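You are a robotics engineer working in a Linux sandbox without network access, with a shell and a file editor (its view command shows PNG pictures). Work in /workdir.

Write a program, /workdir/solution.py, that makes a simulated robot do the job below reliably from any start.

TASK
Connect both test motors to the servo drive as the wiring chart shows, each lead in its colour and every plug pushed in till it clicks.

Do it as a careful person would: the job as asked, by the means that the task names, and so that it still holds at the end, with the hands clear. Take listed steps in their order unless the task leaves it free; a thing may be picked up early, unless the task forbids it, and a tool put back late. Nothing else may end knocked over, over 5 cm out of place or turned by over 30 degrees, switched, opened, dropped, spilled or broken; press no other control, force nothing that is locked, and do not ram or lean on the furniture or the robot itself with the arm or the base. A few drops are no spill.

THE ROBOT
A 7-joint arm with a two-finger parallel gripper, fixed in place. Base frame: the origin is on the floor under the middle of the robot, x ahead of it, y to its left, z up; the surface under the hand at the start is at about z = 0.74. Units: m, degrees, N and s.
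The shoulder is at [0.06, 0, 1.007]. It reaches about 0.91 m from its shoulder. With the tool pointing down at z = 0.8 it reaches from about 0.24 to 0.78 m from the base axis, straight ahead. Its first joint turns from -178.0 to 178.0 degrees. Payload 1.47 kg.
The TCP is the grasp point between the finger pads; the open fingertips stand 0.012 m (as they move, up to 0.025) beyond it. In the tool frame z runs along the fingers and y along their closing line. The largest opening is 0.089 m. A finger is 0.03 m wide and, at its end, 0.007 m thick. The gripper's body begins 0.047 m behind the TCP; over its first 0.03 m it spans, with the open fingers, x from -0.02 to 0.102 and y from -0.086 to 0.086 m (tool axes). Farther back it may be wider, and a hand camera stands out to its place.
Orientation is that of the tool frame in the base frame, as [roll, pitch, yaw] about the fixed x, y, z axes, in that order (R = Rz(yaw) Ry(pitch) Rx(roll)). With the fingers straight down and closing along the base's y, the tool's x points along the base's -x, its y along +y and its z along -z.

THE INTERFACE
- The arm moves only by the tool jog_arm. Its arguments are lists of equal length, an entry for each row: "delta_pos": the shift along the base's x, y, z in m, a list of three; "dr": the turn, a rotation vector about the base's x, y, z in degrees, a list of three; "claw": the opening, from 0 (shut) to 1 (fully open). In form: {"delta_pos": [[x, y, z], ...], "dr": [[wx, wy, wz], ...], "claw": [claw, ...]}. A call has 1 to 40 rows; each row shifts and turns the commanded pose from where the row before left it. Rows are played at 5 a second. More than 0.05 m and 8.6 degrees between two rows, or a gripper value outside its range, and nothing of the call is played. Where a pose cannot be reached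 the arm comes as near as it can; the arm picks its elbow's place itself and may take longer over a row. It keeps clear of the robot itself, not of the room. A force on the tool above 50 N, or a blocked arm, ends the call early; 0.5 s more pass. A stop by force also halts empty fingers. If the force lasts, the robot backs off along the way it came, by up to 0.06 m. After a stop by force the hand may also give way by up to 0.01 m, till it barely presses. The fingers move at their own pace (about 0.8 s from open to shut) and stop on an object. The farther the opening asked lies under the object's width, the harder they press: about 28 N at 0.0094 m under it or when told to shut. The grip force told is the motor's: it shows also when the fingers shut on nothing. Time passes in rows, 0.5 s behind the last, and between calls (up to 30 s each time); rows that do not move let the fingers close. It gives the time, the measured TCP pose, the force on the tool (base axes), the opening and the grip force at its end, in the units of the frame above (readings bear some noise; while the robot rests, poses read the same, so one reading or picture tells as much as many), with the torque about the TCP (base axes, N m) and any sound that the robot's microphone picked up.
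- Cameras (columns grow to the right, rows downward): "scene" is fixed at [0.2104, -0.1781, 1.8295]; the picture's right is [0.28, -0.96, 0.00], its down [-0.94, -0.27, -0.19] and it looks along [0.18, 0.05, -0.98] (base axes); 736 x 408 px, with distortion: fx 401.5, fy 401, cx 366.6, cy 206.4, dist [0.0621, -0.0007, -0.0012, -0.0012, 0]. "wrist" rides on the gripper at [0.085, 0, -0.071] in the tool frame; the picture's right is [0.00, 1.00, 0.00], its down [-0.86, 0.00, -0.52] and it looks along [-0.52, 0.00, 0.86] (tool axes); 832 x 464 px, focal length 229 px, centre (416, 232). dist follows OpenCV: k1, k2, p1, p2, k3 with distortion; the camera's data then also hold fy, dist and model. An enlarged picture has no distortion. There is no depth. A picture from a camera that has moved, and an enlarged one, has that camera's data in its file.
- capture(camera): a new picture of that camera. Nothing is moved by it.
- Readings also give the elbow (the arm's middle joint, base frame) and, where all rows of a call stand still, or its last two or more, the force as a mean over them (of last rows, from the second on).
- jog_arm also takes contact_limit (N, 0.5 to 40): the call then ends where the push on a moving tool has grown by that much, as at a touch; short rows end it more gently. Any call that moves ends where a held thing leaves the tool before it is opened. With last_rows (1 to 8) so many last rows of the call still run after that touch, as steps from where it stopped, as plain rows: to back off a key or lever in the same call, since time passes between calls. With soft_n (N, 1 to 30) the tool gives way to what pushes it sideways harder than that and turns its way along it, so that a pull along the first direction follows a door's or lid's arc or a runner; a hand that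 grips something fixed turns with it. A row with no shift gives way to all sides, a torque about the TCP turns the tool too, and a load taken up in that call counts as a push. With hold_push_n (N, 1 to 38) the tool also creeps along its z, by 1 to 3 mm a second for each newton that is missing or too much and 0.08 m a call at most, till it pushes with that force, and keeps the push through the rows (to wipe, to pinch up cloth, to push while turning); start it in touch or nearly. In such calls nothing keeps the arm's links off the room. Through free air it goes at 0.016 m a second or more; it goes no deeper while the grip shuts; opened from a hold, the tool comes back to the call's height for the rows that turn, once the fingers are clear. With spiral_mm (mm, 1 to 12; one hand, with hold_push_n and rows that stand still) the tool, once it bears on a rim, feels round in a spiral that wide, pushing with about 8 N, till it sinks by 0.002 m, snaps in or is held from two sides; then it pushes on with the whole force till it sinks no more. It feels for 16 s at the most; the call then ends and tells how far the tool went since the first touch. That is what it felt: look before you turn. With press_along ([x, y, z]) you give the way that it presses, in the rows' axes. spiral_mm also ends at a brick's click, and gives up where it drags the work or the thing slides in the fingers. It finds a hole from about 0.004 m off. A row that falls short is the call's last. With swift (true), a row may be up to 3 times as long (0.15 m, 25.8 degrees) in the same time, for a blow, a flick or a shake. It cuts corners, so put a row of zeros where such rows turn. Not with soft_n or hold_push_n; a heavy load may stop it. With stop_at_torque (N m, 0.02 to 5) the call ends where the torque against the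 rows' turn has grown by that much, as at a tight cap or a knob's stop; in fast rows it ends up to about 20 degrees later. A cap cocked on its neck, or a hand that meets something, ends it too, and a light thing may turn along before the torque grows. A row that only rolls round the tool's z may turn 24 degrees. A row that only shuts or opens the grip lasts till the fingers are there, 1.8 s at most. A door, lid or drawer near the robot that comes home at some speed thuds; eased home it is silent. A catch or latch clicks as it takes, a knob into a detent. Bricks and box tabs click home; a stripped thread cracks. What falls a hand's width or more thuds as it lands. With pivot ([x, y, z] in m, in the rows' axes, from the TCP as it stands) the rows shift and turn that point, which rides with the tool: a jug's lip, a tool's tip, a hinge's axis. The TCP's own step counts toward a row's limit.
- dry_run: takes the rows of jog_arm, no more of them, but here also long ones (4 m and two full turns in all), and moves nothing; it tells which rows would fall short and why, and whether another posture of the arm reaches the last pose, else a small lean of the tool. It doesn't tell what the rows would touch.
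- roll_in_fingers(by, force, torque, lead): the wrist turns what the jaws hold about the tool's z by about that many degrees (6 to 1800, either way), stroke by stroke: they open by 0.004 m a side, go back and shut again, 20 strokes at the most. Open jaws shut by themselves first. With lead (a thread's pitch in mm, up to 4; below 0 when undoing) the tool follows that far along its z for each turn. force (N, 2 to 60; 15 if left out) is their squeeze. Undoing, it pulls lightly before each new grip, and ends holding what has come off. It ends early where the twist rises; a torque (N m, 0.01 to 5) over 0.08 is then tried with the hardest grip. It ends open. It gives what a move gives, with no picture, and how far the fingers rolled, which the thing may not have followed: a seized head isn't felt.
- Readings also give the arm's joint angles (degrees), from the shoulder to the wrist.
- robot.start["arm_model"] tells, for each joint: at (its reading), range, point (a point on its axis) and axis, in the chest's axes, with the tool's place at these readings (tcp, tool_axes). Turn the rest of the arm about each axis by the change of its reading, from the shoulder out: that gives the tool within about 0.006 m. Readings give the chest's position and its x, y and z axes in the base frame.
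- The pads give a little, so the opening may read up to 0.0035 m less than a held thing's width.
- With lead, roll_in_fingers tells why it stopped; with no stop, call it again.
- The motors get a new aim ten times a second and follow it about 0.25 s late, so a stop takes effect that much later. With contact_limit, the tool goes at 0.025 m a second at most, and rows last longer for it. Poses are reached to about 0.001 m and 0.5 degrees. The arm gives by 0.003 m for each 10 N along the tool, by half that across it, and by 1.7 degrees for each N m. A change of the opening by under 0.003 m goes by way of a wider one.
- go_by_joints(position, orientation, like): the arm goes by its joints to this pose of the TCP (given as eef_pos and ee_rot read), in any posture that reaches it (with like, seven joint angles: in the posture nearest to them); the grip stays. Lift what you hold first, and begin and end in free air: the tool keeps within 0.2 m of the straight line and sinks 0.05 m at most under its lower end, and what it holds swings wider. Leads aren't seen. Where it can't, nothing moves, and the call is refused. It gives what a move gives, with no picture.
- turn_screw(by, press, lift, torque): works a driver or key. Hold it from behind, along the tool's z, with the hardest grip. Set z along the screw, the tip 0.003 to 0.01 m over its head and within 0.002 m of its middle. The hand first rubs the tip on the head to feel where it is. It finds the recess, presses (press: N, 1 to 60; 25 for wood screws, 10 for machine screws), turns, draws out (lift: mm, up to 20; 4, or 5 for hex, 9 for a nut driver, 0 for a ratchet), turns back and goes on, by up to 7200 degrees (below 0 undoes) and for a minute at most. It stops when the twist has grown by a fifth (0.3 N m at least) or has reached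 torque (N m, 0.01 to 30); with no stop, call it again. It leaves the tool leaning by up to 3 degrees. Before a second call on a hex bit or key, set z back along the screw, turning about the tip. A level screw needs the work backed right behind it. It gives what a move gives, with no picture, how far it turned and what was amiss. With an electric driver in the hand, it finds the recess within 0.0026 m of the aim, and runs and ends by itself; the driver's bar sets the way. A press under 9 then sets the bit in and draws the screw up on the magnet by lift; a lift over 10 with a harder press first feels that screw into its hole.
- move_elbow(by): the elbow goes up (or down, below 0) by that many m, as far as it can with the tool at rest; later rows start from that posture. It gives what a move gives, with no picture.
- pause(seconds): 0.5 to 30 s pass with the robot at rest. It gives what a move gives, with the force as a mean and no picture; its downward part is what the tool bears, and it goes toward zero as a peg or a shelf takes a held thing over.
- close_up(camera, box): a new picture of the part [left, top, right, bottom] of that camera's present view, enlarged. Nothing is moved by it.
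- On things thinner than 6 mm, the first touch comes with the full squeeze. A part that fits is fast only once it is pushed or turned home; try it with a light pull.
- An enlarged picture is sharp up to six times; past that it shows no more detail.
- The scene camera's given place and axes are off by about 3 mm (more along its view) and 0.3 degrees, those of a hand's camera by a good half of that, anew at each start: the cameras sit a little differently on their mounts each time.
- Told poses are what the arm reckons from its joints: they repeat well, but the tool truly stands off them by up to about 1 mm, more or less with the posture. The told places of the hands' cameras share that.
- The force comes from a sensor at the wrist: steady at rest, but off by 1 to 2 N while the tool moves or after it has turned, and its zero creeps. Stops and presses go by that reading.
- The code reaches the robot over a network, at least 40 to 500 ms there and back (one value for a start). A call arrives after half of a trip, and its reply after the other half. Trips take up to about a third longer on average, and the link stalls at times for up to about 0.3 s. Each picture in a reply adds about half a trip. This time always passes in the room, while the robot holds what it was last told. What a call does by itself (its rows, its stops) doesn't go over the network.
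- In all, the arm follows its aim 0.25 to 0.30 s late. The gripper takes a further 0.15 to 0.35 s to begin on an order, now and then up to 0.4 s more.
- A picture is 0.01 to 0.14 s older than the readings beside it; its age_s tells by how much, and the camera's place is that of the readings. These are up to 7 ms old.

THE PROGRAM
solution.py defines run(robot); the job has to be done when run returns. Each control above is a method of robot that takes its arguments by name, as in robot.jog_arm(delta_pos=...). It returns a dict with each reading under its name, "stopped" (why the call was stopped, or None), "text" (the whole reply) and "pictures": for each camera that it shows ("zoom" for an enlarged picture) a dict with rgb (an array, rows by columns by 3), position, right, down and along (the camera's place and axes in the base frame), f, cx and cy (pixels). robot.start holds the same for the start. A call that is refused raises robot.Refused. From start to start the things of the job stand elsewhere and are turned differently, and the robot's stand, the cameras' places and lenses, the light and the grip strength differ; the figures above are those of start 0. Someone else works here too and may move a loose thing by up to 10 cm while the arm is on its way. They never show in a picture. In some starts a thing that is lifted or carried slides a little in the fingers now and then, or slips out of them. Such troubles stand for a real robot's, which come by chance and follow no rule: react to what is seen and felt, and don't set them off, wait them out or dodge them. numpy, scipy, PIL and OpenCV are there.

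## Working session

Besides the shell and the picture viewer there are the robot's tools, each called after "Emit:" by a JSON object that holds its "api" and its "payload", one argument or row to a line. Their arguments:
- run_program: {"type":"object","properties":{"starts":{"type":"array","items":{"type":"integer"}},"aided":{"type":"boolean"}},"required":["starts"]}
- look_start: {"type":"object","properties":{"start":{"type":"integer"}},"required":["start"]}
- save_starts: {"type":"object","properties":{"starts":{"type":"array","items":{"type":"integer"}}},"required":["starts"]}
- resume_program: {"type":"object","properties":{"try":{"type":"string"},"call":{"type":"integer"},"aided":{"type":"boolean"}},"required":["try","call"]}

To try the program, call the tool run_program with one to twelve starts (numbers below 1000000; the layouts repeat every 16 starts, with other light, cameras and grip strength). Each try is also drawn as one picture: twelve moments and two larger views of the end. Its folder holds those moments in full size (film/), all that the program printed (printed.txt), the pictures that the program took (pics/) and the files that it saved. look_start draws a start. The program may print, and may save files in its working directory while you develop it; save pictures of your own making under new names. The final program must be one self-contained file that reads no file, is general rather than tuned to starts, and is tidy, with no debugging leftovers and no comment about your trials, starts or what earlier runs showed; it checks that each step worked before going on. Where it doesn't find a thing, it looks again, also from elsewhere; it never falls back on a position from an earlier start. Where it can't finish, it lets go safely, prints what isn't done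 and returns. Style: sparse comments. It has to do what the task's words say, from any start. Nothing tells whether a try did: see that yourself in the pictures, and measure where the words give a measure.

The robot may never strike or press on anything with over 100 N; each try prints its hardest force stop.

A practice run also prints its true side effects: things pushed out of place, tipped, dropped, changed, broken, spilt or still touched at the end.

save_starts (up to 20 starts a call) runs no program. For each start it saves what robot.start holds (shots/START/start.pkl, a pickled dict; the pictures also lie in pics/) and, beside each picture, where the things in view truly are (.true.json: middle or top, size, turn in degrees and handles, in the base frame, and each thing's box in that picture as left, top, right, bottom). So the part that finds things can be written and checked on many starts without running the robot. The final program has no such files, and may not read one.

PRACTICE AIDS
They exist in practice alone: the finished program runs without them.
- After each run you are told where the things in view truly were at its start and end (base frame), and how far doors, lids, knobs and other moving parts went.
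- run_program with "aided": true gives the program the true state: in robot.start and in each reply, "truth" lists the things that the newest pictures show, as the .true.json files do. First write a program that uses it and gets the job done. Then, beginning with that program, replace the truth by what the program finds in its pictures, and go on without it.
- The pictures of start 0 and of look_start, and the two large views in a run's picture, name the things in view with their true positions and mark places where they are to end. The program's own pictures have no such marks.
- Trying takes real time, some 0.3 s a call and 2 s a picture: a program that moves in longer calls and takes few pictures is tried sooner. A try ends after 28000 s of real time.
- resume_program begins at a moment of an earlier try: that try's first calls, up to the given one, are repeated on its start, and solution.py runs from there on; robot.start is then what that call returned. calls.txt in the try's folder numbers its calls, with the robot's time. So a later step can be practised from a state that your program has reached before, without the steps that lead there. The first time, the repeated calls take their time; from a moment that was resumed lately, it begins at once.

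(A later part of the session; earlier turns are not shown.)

View /workdir/v/all0.png

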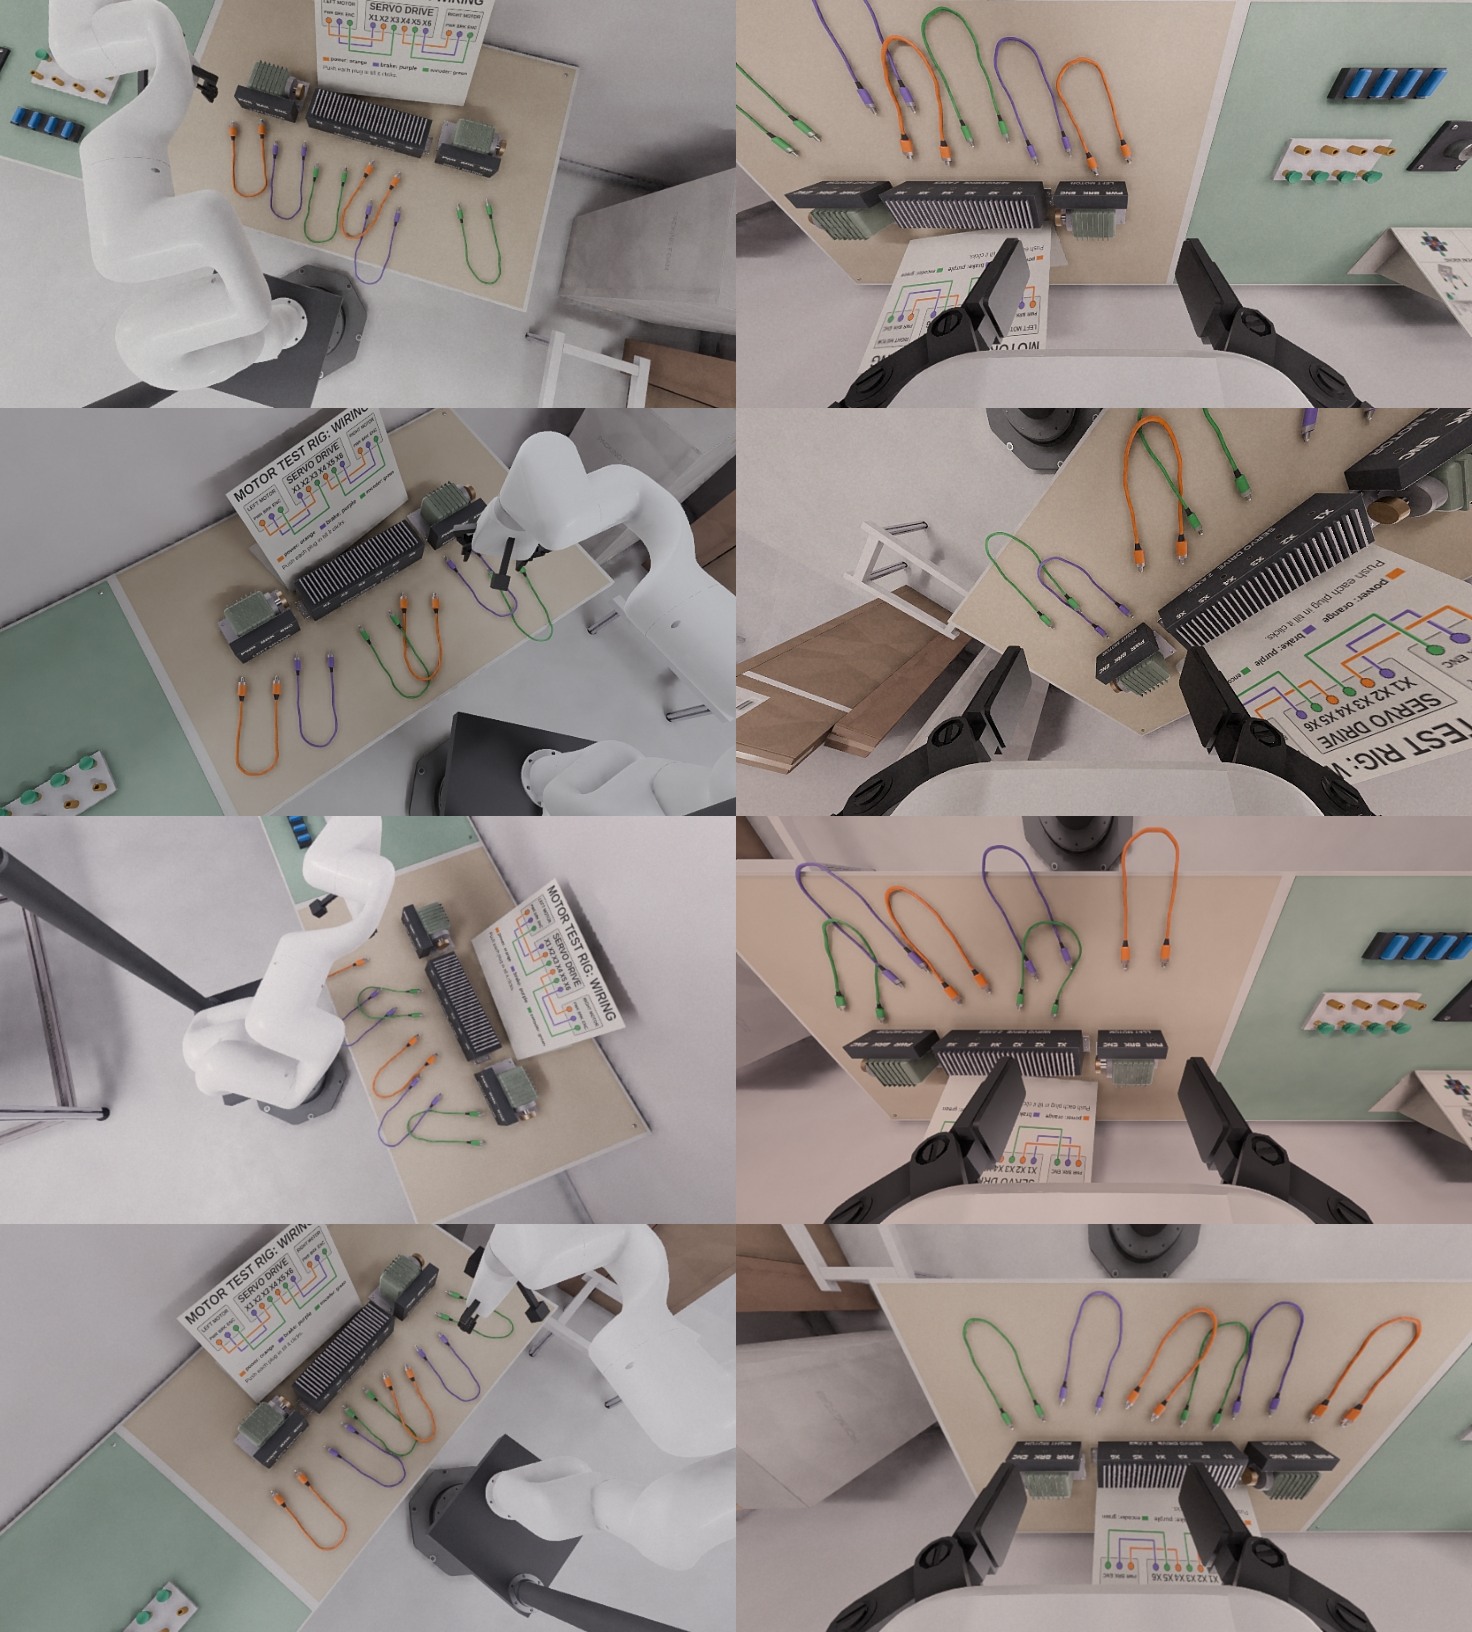

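View /workdir/v/all1.png

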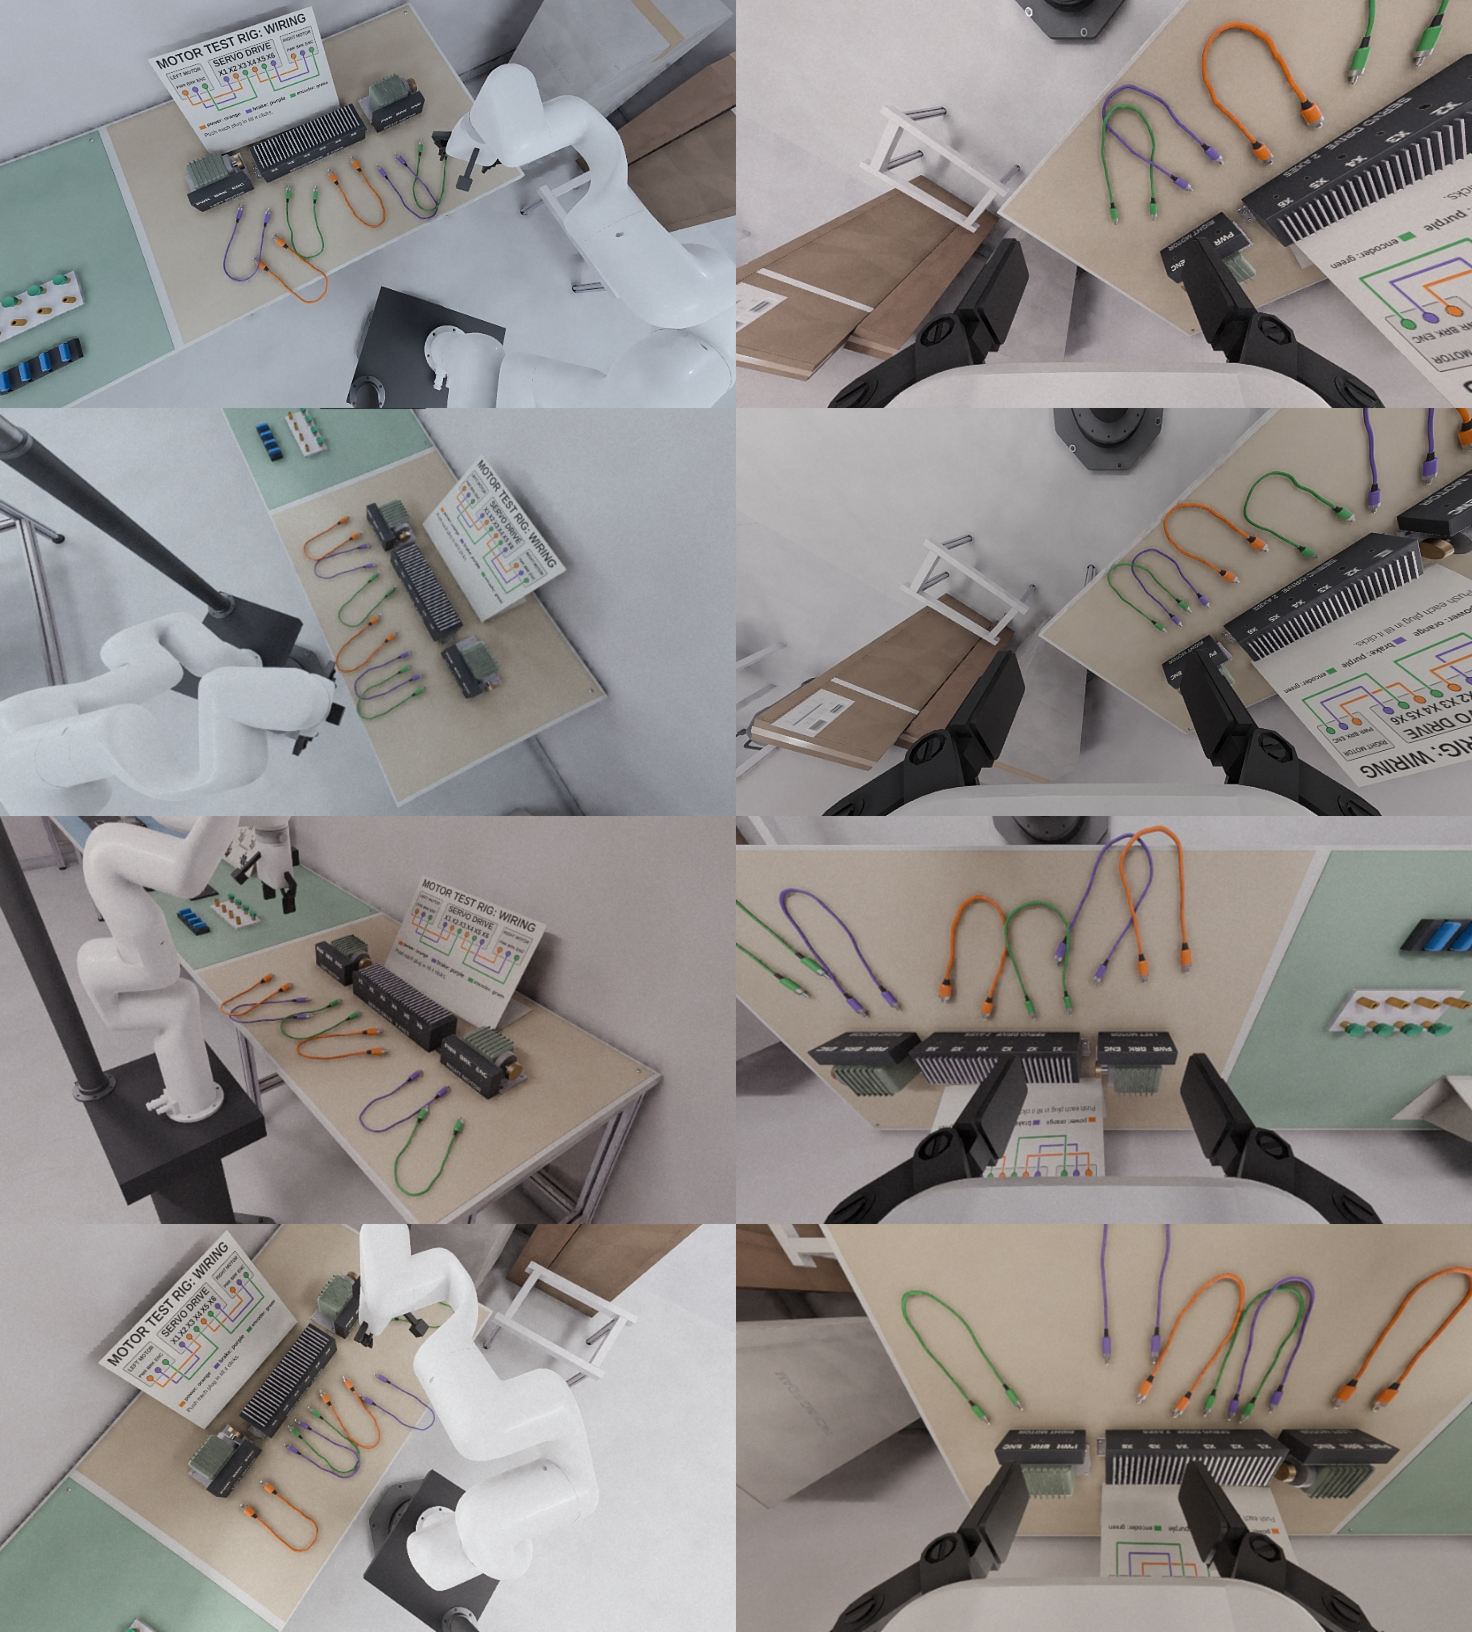

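View /workdir/v/all2.png

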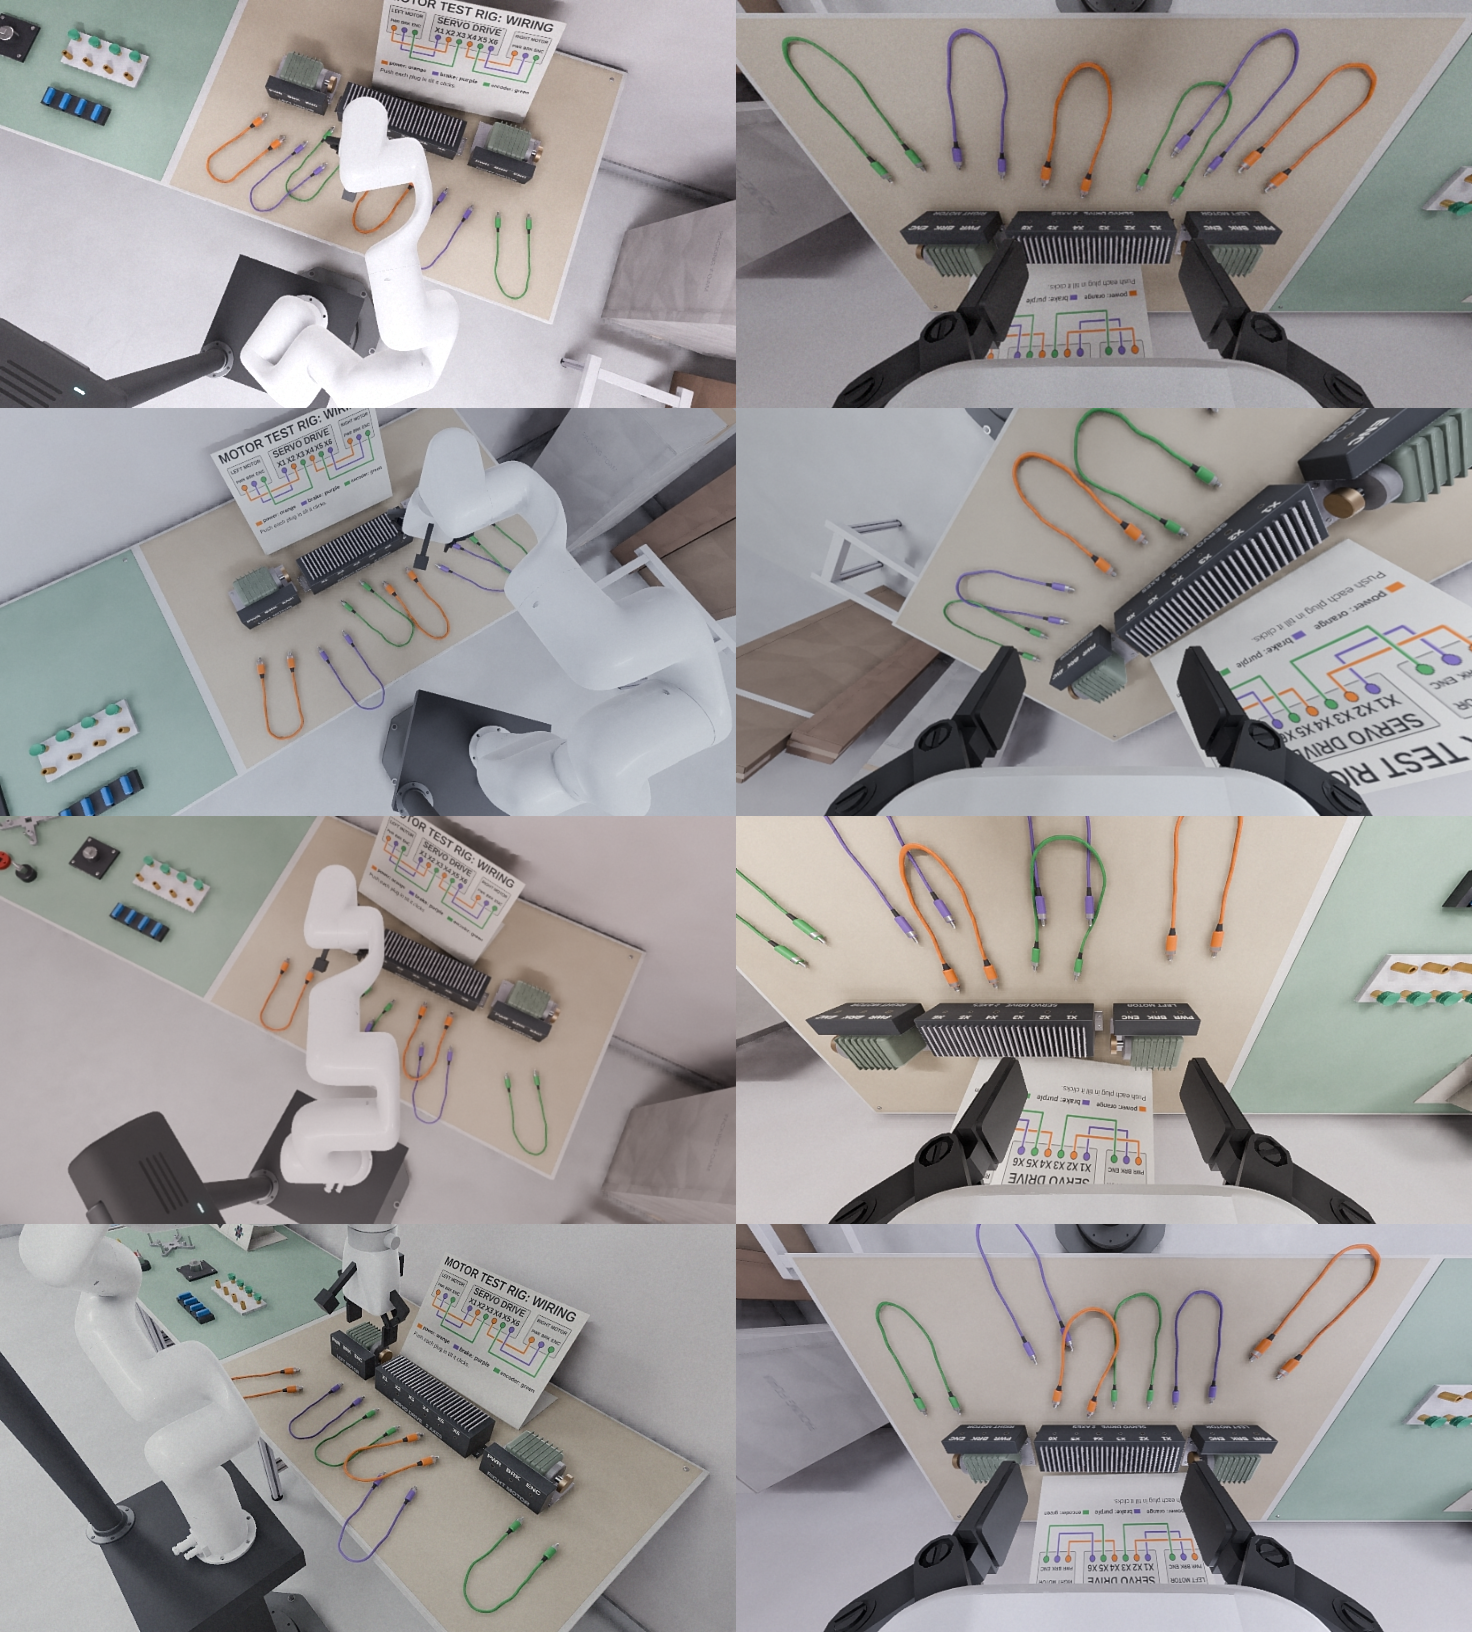

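View /workdir/v/all3.png

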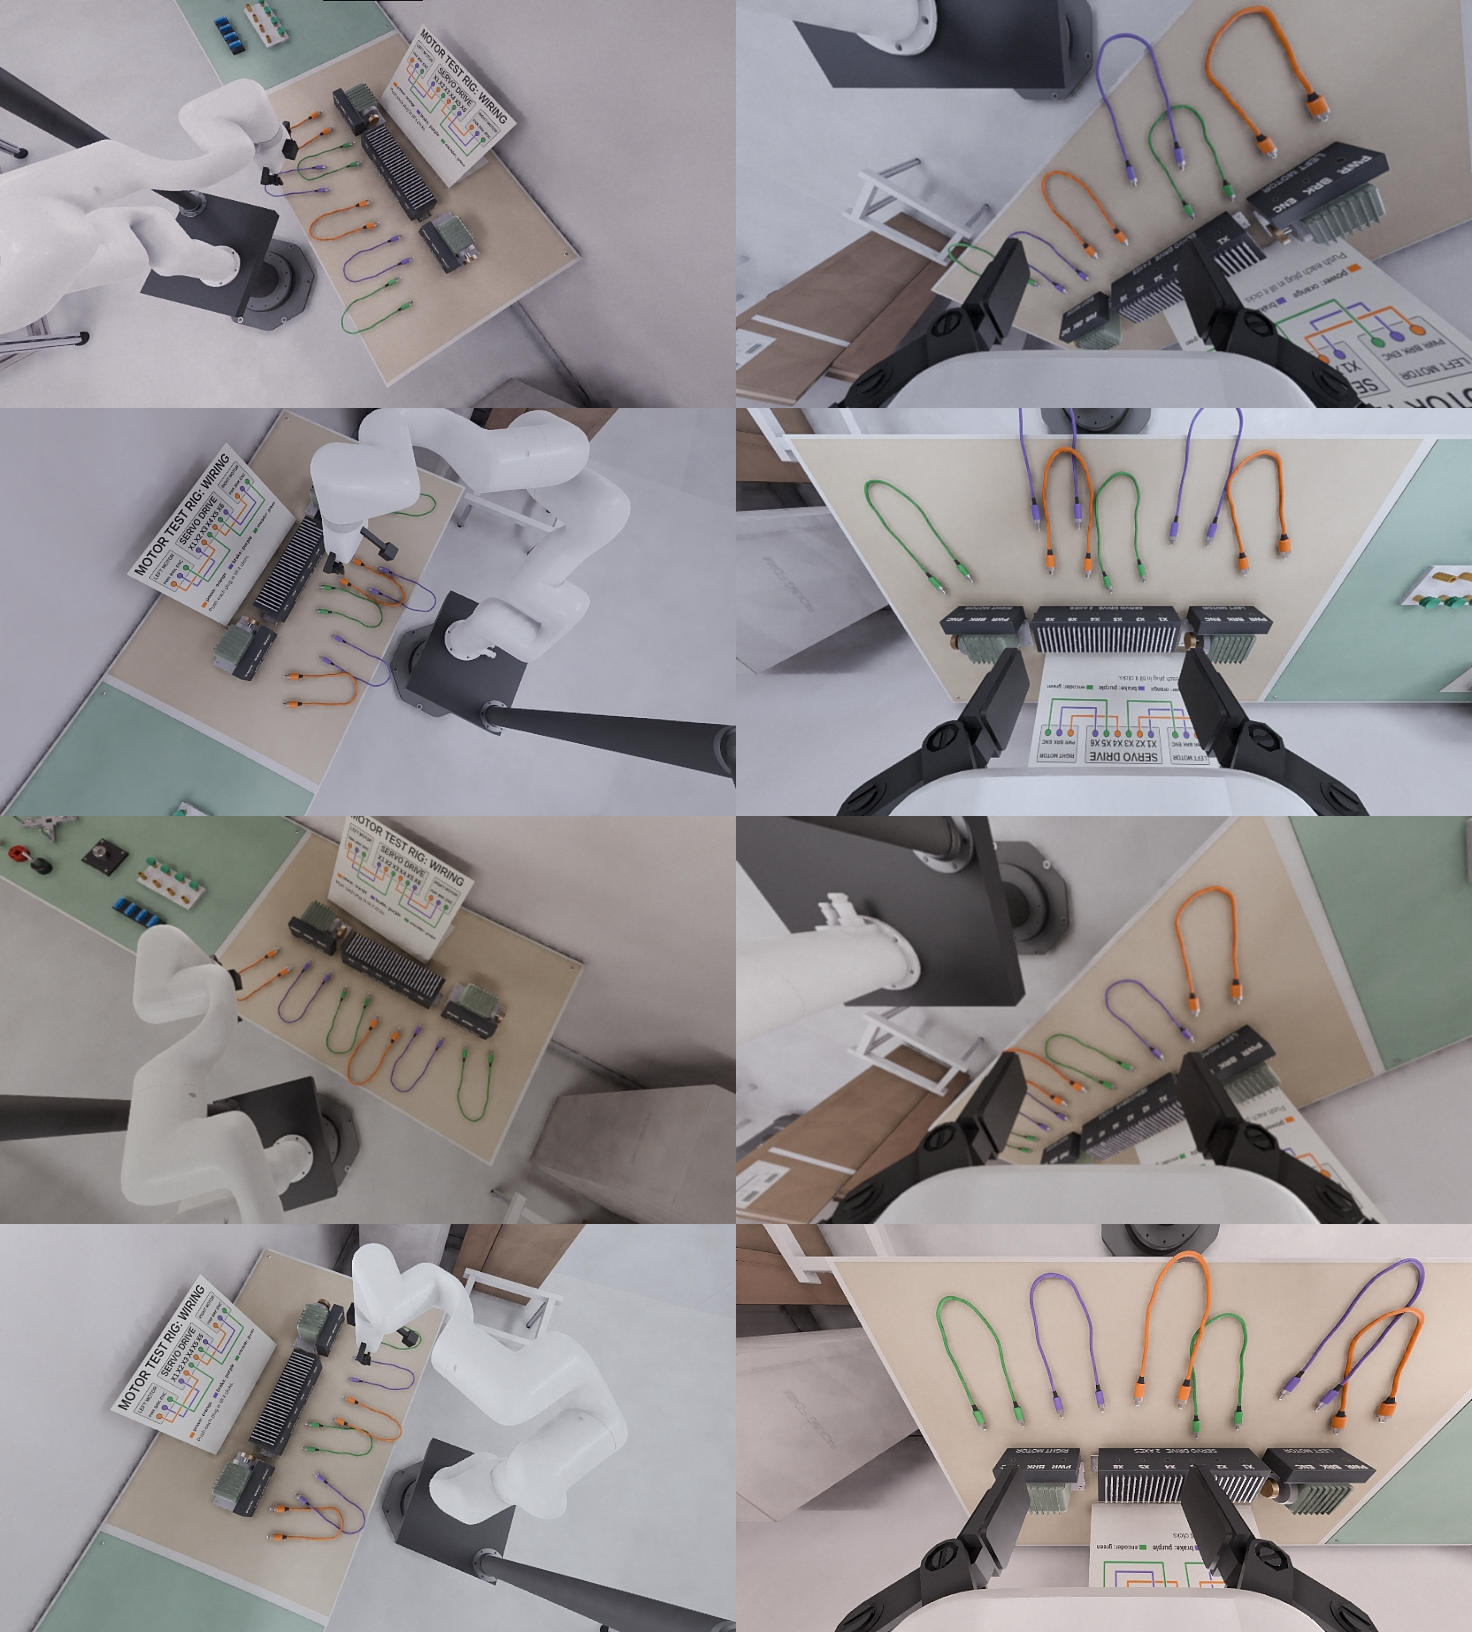

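```bash
cd /workdir; mkdir -p dev; cat > dev/base.py <<'EOF'
import numpy as np, cv2, pickle
from scipy.spatial.transform import Rotation as Rot

def tool_rot(yaw, pitch=0.0):
    """fingers down, heading yaw; pitch>0 swings the fingertips forward"""
    return (Rot.from_euler('z', yaw, degrees=True) * Rot.from_euler('y', -pitch, degrees=True)).as_matrix() @ np.diag([-1., 1, -1])

class Arm:
    def __init__(s, robot):
        s.r = robot; s.last = robot.start
        s.p = np.array(s.last['eef_pos']); s.R = Rot.from_euler('xyz', s.last['ee_rot'], degrees=True).as_matrix()
        s.claw = min(1.0, s.last['grip_width'] / 0.089)
    def move(s, p=None, R=None, claw=None, step=0.04, turn=8, hold=0, **kw):
        p = s.p if p is None else np.array(p, float); R = s.R if R is None else R
        if claw is not None: s.claw = claw
        d = p - s.p; w = Rot.from_matrix(R @ s.R.T).as_rotvec(degrees=True)
        n = max(1, int(np.ceil(max(np.linalg.norm(d) / step, np.linalg.norm(w) / turn))))
        s.last = s.r.jog_arm(delta_pos=[(d / n).tolist()] * n + [[0, 0, 0]] * hold, dr=[(w / n).tolist()] * n + [[0, 0, 0]] * hold, claw=[s.claw] * (n + hold), **kw)
        s.p, s.R = p, R
        print('cmd', np.round(p, 4), '->', s.last['text'].replace('\n', ' | '), list(s.last.get('pictures', {})))
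        return s.last
EOF
cat dev/base.py - > solution.py <<'EOF'

def run(robot):
    a = Arm(robot)
    print([k for k in robot.start], dir(robot))
    print(robot.start.get('truth'))
    r = robot.close_up(camera='scene', box=[300, 0, 500, 110]); print(r['text'], {k: v for k, v in r['pictures']['zoom'].items() if k != 'rgb'}, r['pictures']['zoom']['rgb'].shape)
    a.move([0.5, -0.05, 0.95], tool_rot(0, 20))
    a.move([0.55, -0.05, 0.83], tool_rot(0, 20))
    r = robot.close_up(camera='wrist', box=[316, 176, 516, 288]); print(r['text'], {k: v for k, v in r['pictures']['zoom'].items() if k != 'rgb'}, r['pictures']['zoom']['rgb'].shape)
    print(a.last.get('truth'))
    a.move([0.55, 0.22, 0.83], tool_rot(0, 20))
    r = robot.close_up(camera='wrist', box=[316, 176, 516, 288])
    a.move([0.55, 0.2, 0.83], tool_rot(0, 0))
    r = robot.close_up(camera='wrist', box=[316, 126, 516, 238])
EOF
```

```text
(no output)
```

Emit:
{"api": "run_program", "payload": {
  "starts": [0],
  "aided": true
}}

```text
start 0: the program ran to its end; ended at 8 s after 8 calls; force stops 0; side effects: none; picture: runs/003_start0/film.png
truly, at the start (base frame, m): purple brake lead middle [0.394, 0.103, 0.743]; purple plug middle [0.499, 0.17, 0.746], turned -77.0 degrees; purple plug middle [0.518, 0.092, 0.746], turned -77.0 degrees; orange power lead middle [0.42, 0.219, 0.744]; orange plug middle [0.514, 0.299, 0.748], turned -69.0 degrees; orange plug middle [0.543, 0.224, 0.748], turned -69.0 degrees; green encoder lead middle [0.357, -0.012, 0.743]; green plug middle [0.469, 0.041, 0.746], turned -83.0 degrees; green plug middle [0.478, -0.038, 0.746], turned -83.0 degrees; orange power lead middle [0.398, -0.113, 0.746]; orange plug middle [0.519, -0.098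, 0.748], turned -101.0 degrees; orange plug middle [0.505, -0.177, 0.748], turned -104.0 degrees; green encoder lead middle [0.379, -0.457, 0.743]; green plug middle [0.469, -0.371, 0.746], turned -65.0 degrees; green plug middle [0.503, -0.443, 0.746], turned -65.0 degrees; purple brake lead middle [0.293, -0.174, 0.743]
truly, at the end (base frame, m): purple brake lead middle [0.394, 0.103, 0.743]; purple plug middle [0.499, 0.17, 0.746], turned -77.0 degrees; purple plug middle [0.518, 0.092, 0.746], turned -77.0 degrees; orange power lead middle [0.42, 0.219, 0.744]; orange plug middle [0.514, 0.299, 0.748], turned -69.0 degrees; orange plug middle [0.543, 0.224, 0.748], turned -69.0 degrees; green encoder lead middle [0.357, -0.012, 0.743]; green plug middle [0.469, 0.041, 0.746], turned -83.0 degrees; green plug middle [0.478, -0.038, 0.746], turned -83.0 degrees; orange power lead middle [0.398, -0.113, 0.746]; orange plug middle [0.519, -0.098, 0.748], turned -101.0 degrees; orange plug middle [0.505, -0.177, 0.748], turned -104.0 degrees; green encoder lead middle [0.379, -0.457, 0.743]; green plug middle [0.469, -0.371, 0.746], turned -65.0 degrees; green plug middle [0.503, -0.443, 0.746], turned -65.0 degrees; purple brake lead middle [0.293, -0.174, 0.743]
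04, -0.054, 0.742], [0.452, -0.041, 0.746], [0.443, 0.038, 0.746], [0.291, 0.012, 0.742]], 'top_z': 0.747}, {'name': 'green plug', 'centre': [0.469, 0.041, 0.746], 'size': [0.013, 0.013, 0.056], 'yaw': -83.0, 'tilt': 90, 'foot_top_z': [0.74, 0.753]}, {'name': 'green plug', 'centre': [0.478, -0.038, 0.746], 'size': [0.013, 0.013, 0.056], 'yaw': -83.0, 'tilt': 90, 'foot_top_z': [0.74, 0.753]}, {'name': 'orange power lead', 'centre': [0.398, -0.113, 0.746], 'corners': [[0.48, -0.171, 0.748], [0.493, -0.093, 0.748], [0.335, -0.076, 0.745], [0.323, -0.116, 0.748]], 'top_z': 0.749}, {'name': 'orange plug', 'centre': [0.519, -0.098, 0.748], 'size': [0.017, 0.017, 0.056], 'yaw': -101.0, 'tilt': 90, 'foot_top_z': [0.74, 0.757]}, {'name': 'orange plug', 'centre': [0.505, -0.177, 0.748], 'size': [0.017, 0.017, 0.056], 'yaw': -104.0, 'tilt': 90, 'foot_top_z': [0.74, 0.757]}, {'name': 'green encoder lead', 'centre': [0.379, -0.457, 0.743], 'corners': [[0.325, -0.507, 0.742], [0.479, -0.454, 0.746], [0.446, -0.382, 0.746], [0.309, -0.466, 0.742]], 'top_z': 0.747}, {'name': 'green plug', 'centre': [0.469, -0.371, 0.746], 'size': [0.013, 0.013, 0.056], 'yaw': -65.0, 'tilt': 90, 'foot_top_z': [0.74, 0.753]}, {'name': 'green plug', 'centre': [0.503, -0.443, 0.746], 'size': [0.013, 0.013, 0.056], 'yaw': -65.0, 'tilt': 90, 'foot_top_z': [0.74, 0.753]}, {'name': 'purple brake lead', 'centre': [0.293, -0.174, 0.743], 'corners': [[0.228, -0.204, 0.741], [0.386, -0.21, 0.746], [0.383, -0.13, 0.746], [0.227, -0.15, 0.741]], 'top_z': 0.747}]
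cmd [0.55 0.22 0.83] -> t: 6.4 | eef_pos: [0.5499, 0.2206, 0.83] | ee_rot: [-179.9, 19.9, -180.0] | contact_force: [0.3, 0.4, 0.0] | torque: [-0.06, 0.04, -0.01] | grip_width: 0.0887 | grasp_force: 0.1 | joint angles: [156.5, -24.4, -130.1, 124.9, -56.1, 31.1, -112.0] | elbow: [0.215, -0.024, 1.2601] | joints allow a turn about the tool's z of: [290.0, -70.0] | chest position: [-0.0001, 0.0001, 1.0069] | chest axes: [[1.0, 0.0001, 0.0], [-0.0001, 1.0, 0.0], [0.0, 0.0, 1.0]] []
cmd [0.55 0.2  0.83] -> t: 7.7 | eef_pos: [0.5497, 0.1997, 0.83] | ee_rot: [179.9, 0.1, -180.0] | contact_force: [0.3, -0.5, -0.2] | torque: [0.06, 0.04, 0.0] | grip_width: 0.0887 | grasp_force: 0.0 | joint angles: [151.9, -34.9, -123.5, 111.6, -36.4, 53.2, -133.3] | elbow: [0.249, -0.052, 1.231] | joints allow a turn about the tool's z of: [320.0, -50.0] | chest position: [-0.0001, -0.0, 1.0069] | chest axes: [[1.0, 0.0, 0.0], [0.0, 1.0, 0.0001], [0.0, -0.0001, 1.0]] []
```

```bash
cd /workdir; ls runs/003_start0 runs/003_start0/pics runs/003_start0/film; cut -c1-700 runs/003_start0/printed.txt | head -16; cat runs/003_start0/calls.txt | cut -c1-200; python3 -c "
import cv2,glob,numpy as np
fs=sorted(glob.glob('runs/003_start0/pics/*zoom.png'))
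ims=[cv2.resize(cv2.imread(f),(832,464)) for f in fs]
cv2.imwrite('v/a.png',np.vstack([np.hstack(ims[:2]),np.hstack(ims[2:4])]))"
```

```text
runs/003_start0:
calls.txt
film
film.png
pics
printed.txt
solution.py

runs/003_start0/film:
00_0s.png
01_0s.png
02_0s.png
03_6s.png
04_6s.png
05_6s.png
06_6s.png
07_6s.png
08_6s.png
09_8s.png
10_8s.png
11_8s.png

runs/003_start0/pics:
000_scene.json
000_scene.png
000_wrist.json
000_wrist.png
001_zoom.json
001_zoom.png
004_zoom.json
004_zoom.png
007_zoom.json
007_zoom.png
009_zoom.json
009_zoom.png
['stopped', 'text', 't', 'eef_pos', 'ee_rot', 'contact_force', 'torque', 'grip_width', 'grasp_force', 'joint angles', 'elbow', 'chest position', 'chest axes', 'truth', 'pictures', 'arm_model'] ['Refused', '__class__', '__delattr__', '__dict__', '__dir__', '__doc__', '__eq__', '__firstlineno__', '__format__', '__ge__', '__getattr__', '__getattribute__', '__getstate__', '__gt__', '__hash__', '__init__', '__init_subclass__', '__le__', '__lt__', '__module__', '__ne__', '__new__', '__reduce__', '__reduce_ex__', '__repr__', '__setattr__', '__sizeof__', '__static_attributes__', '__str__', '__subclasshook__', '__weakref__', '_answer', '_n', 'start']
[{'name': 'purple brake lead', 'centre': [0.394, 0.103, 0.743], 'corners': [[0.33, 0.064, 0.742], [0.492, 0.086, 0.746], [0.474, 0.164, 0.746], [0.326, 0.113, 0.742]], 'top_z': 0.747}, {'name': 'purple plug', 'centre': [0.499, 0.17, 0.746], 'size': [0.013, 0.013, 0.056], 'yaw': -77.0, 'tilt': 90, 'foot_top_z': [0.74, 0.753]}, {'name': 'purple plug', 'centre': [0.518, 0.092, 0.746], 'size': [0.013, 0.013, 0.056], 'yaw': -77.0, 'tilt': 90, 'foot_top_z': [0.74, 0.753]}, {'name': 'orange power lead', 'centre': [0.42, 0.219, 0.744], 'corners': [[0.377, 0.166, 0.743], [0.519, 0.215, 0.748], [0.49, 0.289,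 0.748], [0.353, 0.23, 0.743]], 'top_z': 0.749}, {'name': 'orange plug', 'centre': [0.514, 0.29
3.71 times; it has an f, cx and cy of its own {'position': array([ 0.2104, -0.1781,  1.8295]), 'right': array([ 0.2789, -0.9603,  0.    ]), 'down': array([-0.9431, -0.2739, -0.1887]), 'along': array([ 0.1812,  0.0526, -0.982 ]), 'f': 1489.8, 'cx': 245.4, 'cy': 753.6, 'age_s': 0.02} (410, 736, 3)
cmd [ 0.5  -0.05  0.95] -> t: 2.7 | eef_pos: [0.4994, -0.0501, 0.9496] | ee_rot: [179.9, 19.9, -179.9] | contact_force: [0.4, 0.3, 0.0] | torque: [-0.03, 0.06, 0.0] | grip_width: 0.0887 | grasp_force: 0.1 | joint angles: [28.7, -19.8, -35.6, 143.3, -15.9, 34.0, -175.7] | elbow: [0.0231, -0.0551, 1.297] | joints allow a turn about the tool's z of: [360.0, -30.0] | chest position: [-0.0001, 0.0001, 1.0069] | chest axes: [[1.0, 0.0, 0.0], [0.0, 1.0, 0.0], [0.0, 0.0, 1.0]] []
cmd [ 0.55 -0.05  0.83] -> t: 4.2 | eef_pos: [0.5503, -0.0498, 0.8309] | ee_rot: [179.9, 19.9, -180.0] | contact_force: [0.0, 0.7, 0.1] | torque: [-0.09, 0.0, -0.03] | grip_width: 0.0887 | grasp_force: 0.1 | joint angles: [115.2, -15.6, -125.2, 138.7, -33.4, 14.9, -162.2] | elbow: [0.145, -0.079, 1.2809] | joints allow a turn about the tool's z of: [360.0, -40.0] | chest position: [-0.0001, 0.0001, 1.0069] | chest axes: [[1.0, 0.0, 0.0], [0.0, 1.0, 0.0], [0.0, 0.0, 1.0]] []
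4.14 times; it has an f, cx and cy of its own {'position': array([ 0.446 , -0.0503,  0.8684]), 'right': array([-2.0e-04,  1.0e+00,  3.1e-03]), 'down': array([ 0.6299, -0.0022,  0.7768]), 'along': array([ 0.7768,  0.0021, -0.6299]), 'f': 947.8, 'cx': 416.0, 'cy': 232.0, 'age_s': 0.027} (464, 832, 3)
[{'name': 'purple brake lead', 'centre': [0.394, 0.103, 0.743], 'corners': [[0.33, 0.064, 0.742], [0.492, 0.086, 0.746], [0.474, 0.164, 0.746], [0.326, 0.113, 0.742]], 'top_z': 0.747}, {'name': 'purple plug', 'centre': [0.499, 0.17, 0.746], 'size': [0.013, 0.013, 0.056], 'yaw': -77.0, 'tilt': 90, 'foot_top_z': [0.74, 0.753]}, {'name': 'purple plug', 'centre': [0.518, 0.092, 0.746], 'size': [0.013, 0.013, 0.056], 'yaw': -77.0, 'tilt': 90, 'foot_top_z': [0.74, 0.753]}, {'name': 'orange power lead', 'centre': [0.42, 0.219, 0.744], 'corners': [[0.377, 0.166, 0.743], [0.519, 0.215, 0.748], [0.49, 0.289, 0.748], [0.353, 0.23, 0.743]], 'top_z': 0.749}, {'name': 'orange plug', 'centre': [0.514, 0.29
cmd [0.55 0.22 0.83] -> t: 6.4 | eef_pos: [0.5499, 0.2206, 0.83] | ee_rot: [-179.9, 19.9, -180.0] | contact_force: [0.3, 0.4, 0.0] | torque: [-0.06, 0.04, -0.01] | grip_width: 0.0887 | grasp_force: 0.1 | joint angles: [156.5, -24.4, -130.1, 124.9, -56.1, 31.1, -112.0] | elbow: [0.215, -0.024, 1.2601] | joints allow a turn about the tool's z of: [290.0, -70.0] | chest position: [-0.0001, 0.0001, 1.0069] | chest axes: [[1.0, 0.0001, 0.0], [-0.0001, 1.0, 0.0], [0.0, 0.0, 1.0]] []
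cmd [0.55 0.2  0.83] -> t: 7.7 | eef_pos: [0.5497, 0.1997, 0.83] | ee_rot: [179.9, 0.1, -180.0] | contact_force: [0.3, -0.5, -0.2] | torque: [0.06, 0.04, 0.0] | grip_width: 0.0887 | grasp_force: 0.0 | joint angles: [151.9, -34.9, -123.5, 111.6, -36.4, 53.2, -133.3] | elbow: [0.249, -0.052, 1.231] | joints allow a turn about the tool's z of: [320.0, -50.0] | chest position: [-0.0001, -0.0, 1.0069] | chest axes: [[1.0, 0.0, 0.0], [0.0, 1.0, 0.0001], [0.0, -0.0001, 1.0]] []
1 0.1 s close_up
2 2.7 s jog_arm
3 4.2 s jog_arm
4 4.3 s close_up
5 6.4 s jog_arm
6 6.4 s close_up
7 7.7 s jog_arm
8 7.8 s close_up
```

View /workdir/v/a.png

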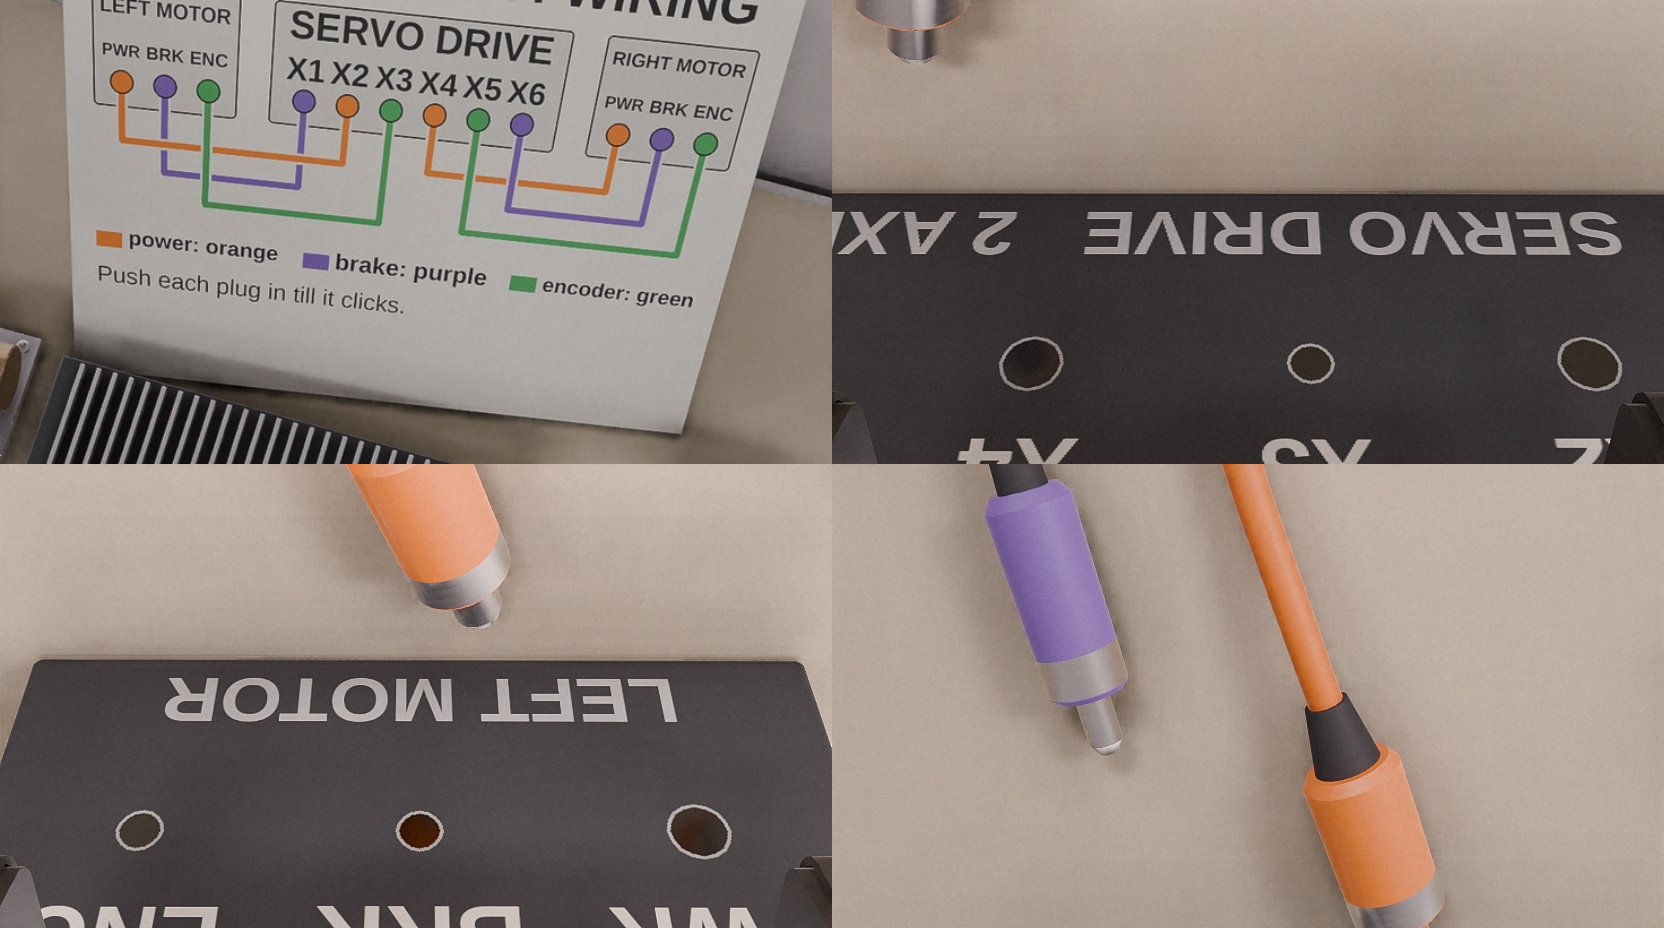

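```bash
cd /workdir; cat > dev/base.py <<'EOF'
import numpy as np, cv2, pickle
from scipy.spatial.transform import Rotation as Rot
LOG = open('log.txt', 'w')
def log(*a):
    print(*a, file=LOG, flush=True)

def tool_rot(yaw, pitch=0.0, roll=0.0):
    """fingers down, camera toward heading yaw; pitch>0 swings the fingertips toward the heading"""
    return Rot.from_euler('ZYX', [yaw, -pitch, roll], degrees=True).as_matrix() @ np.diag([1., -1, -1])

class Arm:
    def __init__(s, robot):
        s.r = robot; s.last = robot.start; s.sync()
        s.claw = min(1.0, s.last['grip_width'] / 0.089)
    def sync(s):
        s.p = np.array(s.last['eef_pos']); s.R = Rot.from_euler('xyz', s.last['ee_rot'], degrees=True).as_matrix()
    def move(s, p=None, R=None, claw=None, step=0.04, turn=8, hold=0, **kw):
        p = s.p if p is None else np.array(p, float); R = s.R if R is None else R
        if claw is not None: s.claw = claw
        d = p - s.p; w = Rot.from_matrix(R @ s.R.T).as_rotvec(degrees=True)
        n = max(1, int(np.ceil(max(np.linalg.norm(d) / step, np.linalg.norm(w) / turn))))
        s.last = s.r.jog_arm(delta_pos=[(d / n).tolist()] * n + [[0, 0, 0]] * hold, dr=[(w / n).tolist()] * n + [[0, 0, 0]] * hold, claw=[s.claw] * (n + hold), **kw)
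        s.p, s.R = p, R
        if s.last['stopped']: s.sync()
        log('cmd', np.round(p, 4), kw, '->', ' | '.join(l for l in s.last['text'].split('\n') if not l.startswith(('chest', 'elbow'))), '| STOP', s.last['stopped'])
        return s.last
EOF
cat dev/base.py - > solution.py <<'EOF'

def run(robot):
    a = Arm(robot)
    def cap(): 
        r = robot.capture(camera='wrist'); log('cap', r['text'], list(r))
    def zoom(u, v, k): robot.close_up(camera='wrist', box=[u - 416 / k, v - 232 / k, u + 416 / k, v + 232 / k])
    a.move([0.45, 0.1, 1.0], tool_rot(90))
    a.move([0.45, -0.05, 1.0], tool_rot(0)); cap()
    a.move([0.45, -0.05, 1.05], tool_rot(0, 25)); cap()
    a.move([0.5, -0.05, 0.85], tool_rot(0, 25)); cap()
    a.move([0.5, -0.05, 0.80], tool_rot(0, 45)); cap(); zoom(416, 140, 2)
    a.move([0.5, 0.22, 0.80], tool_rot(0, 45)); cap(); zoom(416, 140, 2)
    a.move([0.5, 0.34, 0.80], tool_rot(-45, 45)); cap(); zoom(416, 140, 2)
    a.move([0.64, 0.40, 0.80], tool_rot(-90, 45)); cap(); zoom(416, 140, 2)
    a.move([0.45, 0.3, 0.85], tool_rot(0, 0))
    a.move([0.514, 0.299, 0.80], tool_rot(21, 31)); cap(); zoom(416, 250, 3)
    a.move([0.514, 0.299, 0.80], tool_rot(21, 0), claw=0.35); cap(); zoom(416, 250, 3)
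    a.move([0.469, 0.041, 0.80], tool_rot(7, 31), claw=1); cap(); zoom(416, 250, 3)
    a.move([0.54, 0.0, 0.80], tool_rot(0, 0))
    for c in (0.0, 0.15, 0.3, 0.45, 0.7):
        a.move([0.54, 0.0, 0.772], claw=c, hold=4)
        a.move([0.54, 0.0, 0.745], step=0.001, contact_limit=3)
        log(robot.pause(seconds=0.5)['text'].replace('\n', ' | ')[:150])
        a.move([0.54, 0.0, 0.772])
    a.move([0.54, 0.0, 0.85])
EOF
```

```text
(no output)
```

Emit:
{"api": "run_program", "payload": {
  "starts": [0],
  "aided": true
}}

```text
start 0: the program ran to its end; ended at 60 s after 51 calls; force stops 0; side effects: none; picture: runs/004_start0/film.png
truly, at the start (base frame, m): purple brake lead middle [0.394, 0.103, 0.743]; purple plug middle [0.499, 0.17, 0.746], turned -77.0 degrees; purple plug middle [0.518, 0.092, 0.746], turned -77.0 degrees; orange power lead middle [0.42, 0.219, 0.744]; orange plug middle [0.514, 0.299, 0.748], turned -69.0 degrees; orange plug middle [0.543, 0.224, 0.748], turned -69.0 degrees; green encoder lead middle [0.357, -0.012, 0.743]; green plug middle [0.469, 0.041, 0.746], turned -83.0 degrees; green plug middle [0.478, -0.038, 0.746], turned -83.0 degrees; orange power lead middle [0.398, -0.113, 0.746]; orange plug middle [0.519, -0.098, 0.748], turned -101.0 degrees; orange plug middle [0.505, -0.177, 0.748], turned -104.0 degrees; green encoder lead middle [0.379, -0.457, 0.743]; green plug middle [0.469, -0.371, 0.746], turned -65.0 degrees; green plug middle [0.503, -0.443, 0.746], turned -65.0 degrees; purple brake lead middle [0.293, -0.174, 0.743]
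truly, at the end (base frame, m): purple brake lead middle [0.394, 0.103, 0.743]; purple plug middle [0.499, 0.17, 0.746], turned -77.0 degrees; purple plug middle [0.518, 0.092, 0.746], turned -77.0 degrees; orange power lead middle [0.42, 0.219, 0.744]; orange plug middle [0.514, 0.299, 0.748], turned -69.0 degrees; orange plug middle [0.543, 0.224, 0.748], turned -69.0 degrees; green encoder lead middle [0.407, -0.009, 0.743]; green plug middle [0.47, 0.044, 0.746], turned -92.0 degrees; green plug middle [0.56, -0.004, 0.746], turned -83.0 degrees; orange power lead middle [0.407, -0.097, 0.749]; orange plug middle [0.537, -0.05, 0.748], turned -87.0 degrees; orange plug middle [0.505, -0.177, 0.748], turned -104.0 degrees; green encoder lead middle [0.379, -0.457, 0.743]; green plug middle [0.469, -0.371, 0.746], turned -65.0 degrees; green plug middle [0.503, -0.443, 0.746], turned -65.0 degrees; purple brake lead middle [0.293, -0.174, 0.743]
```

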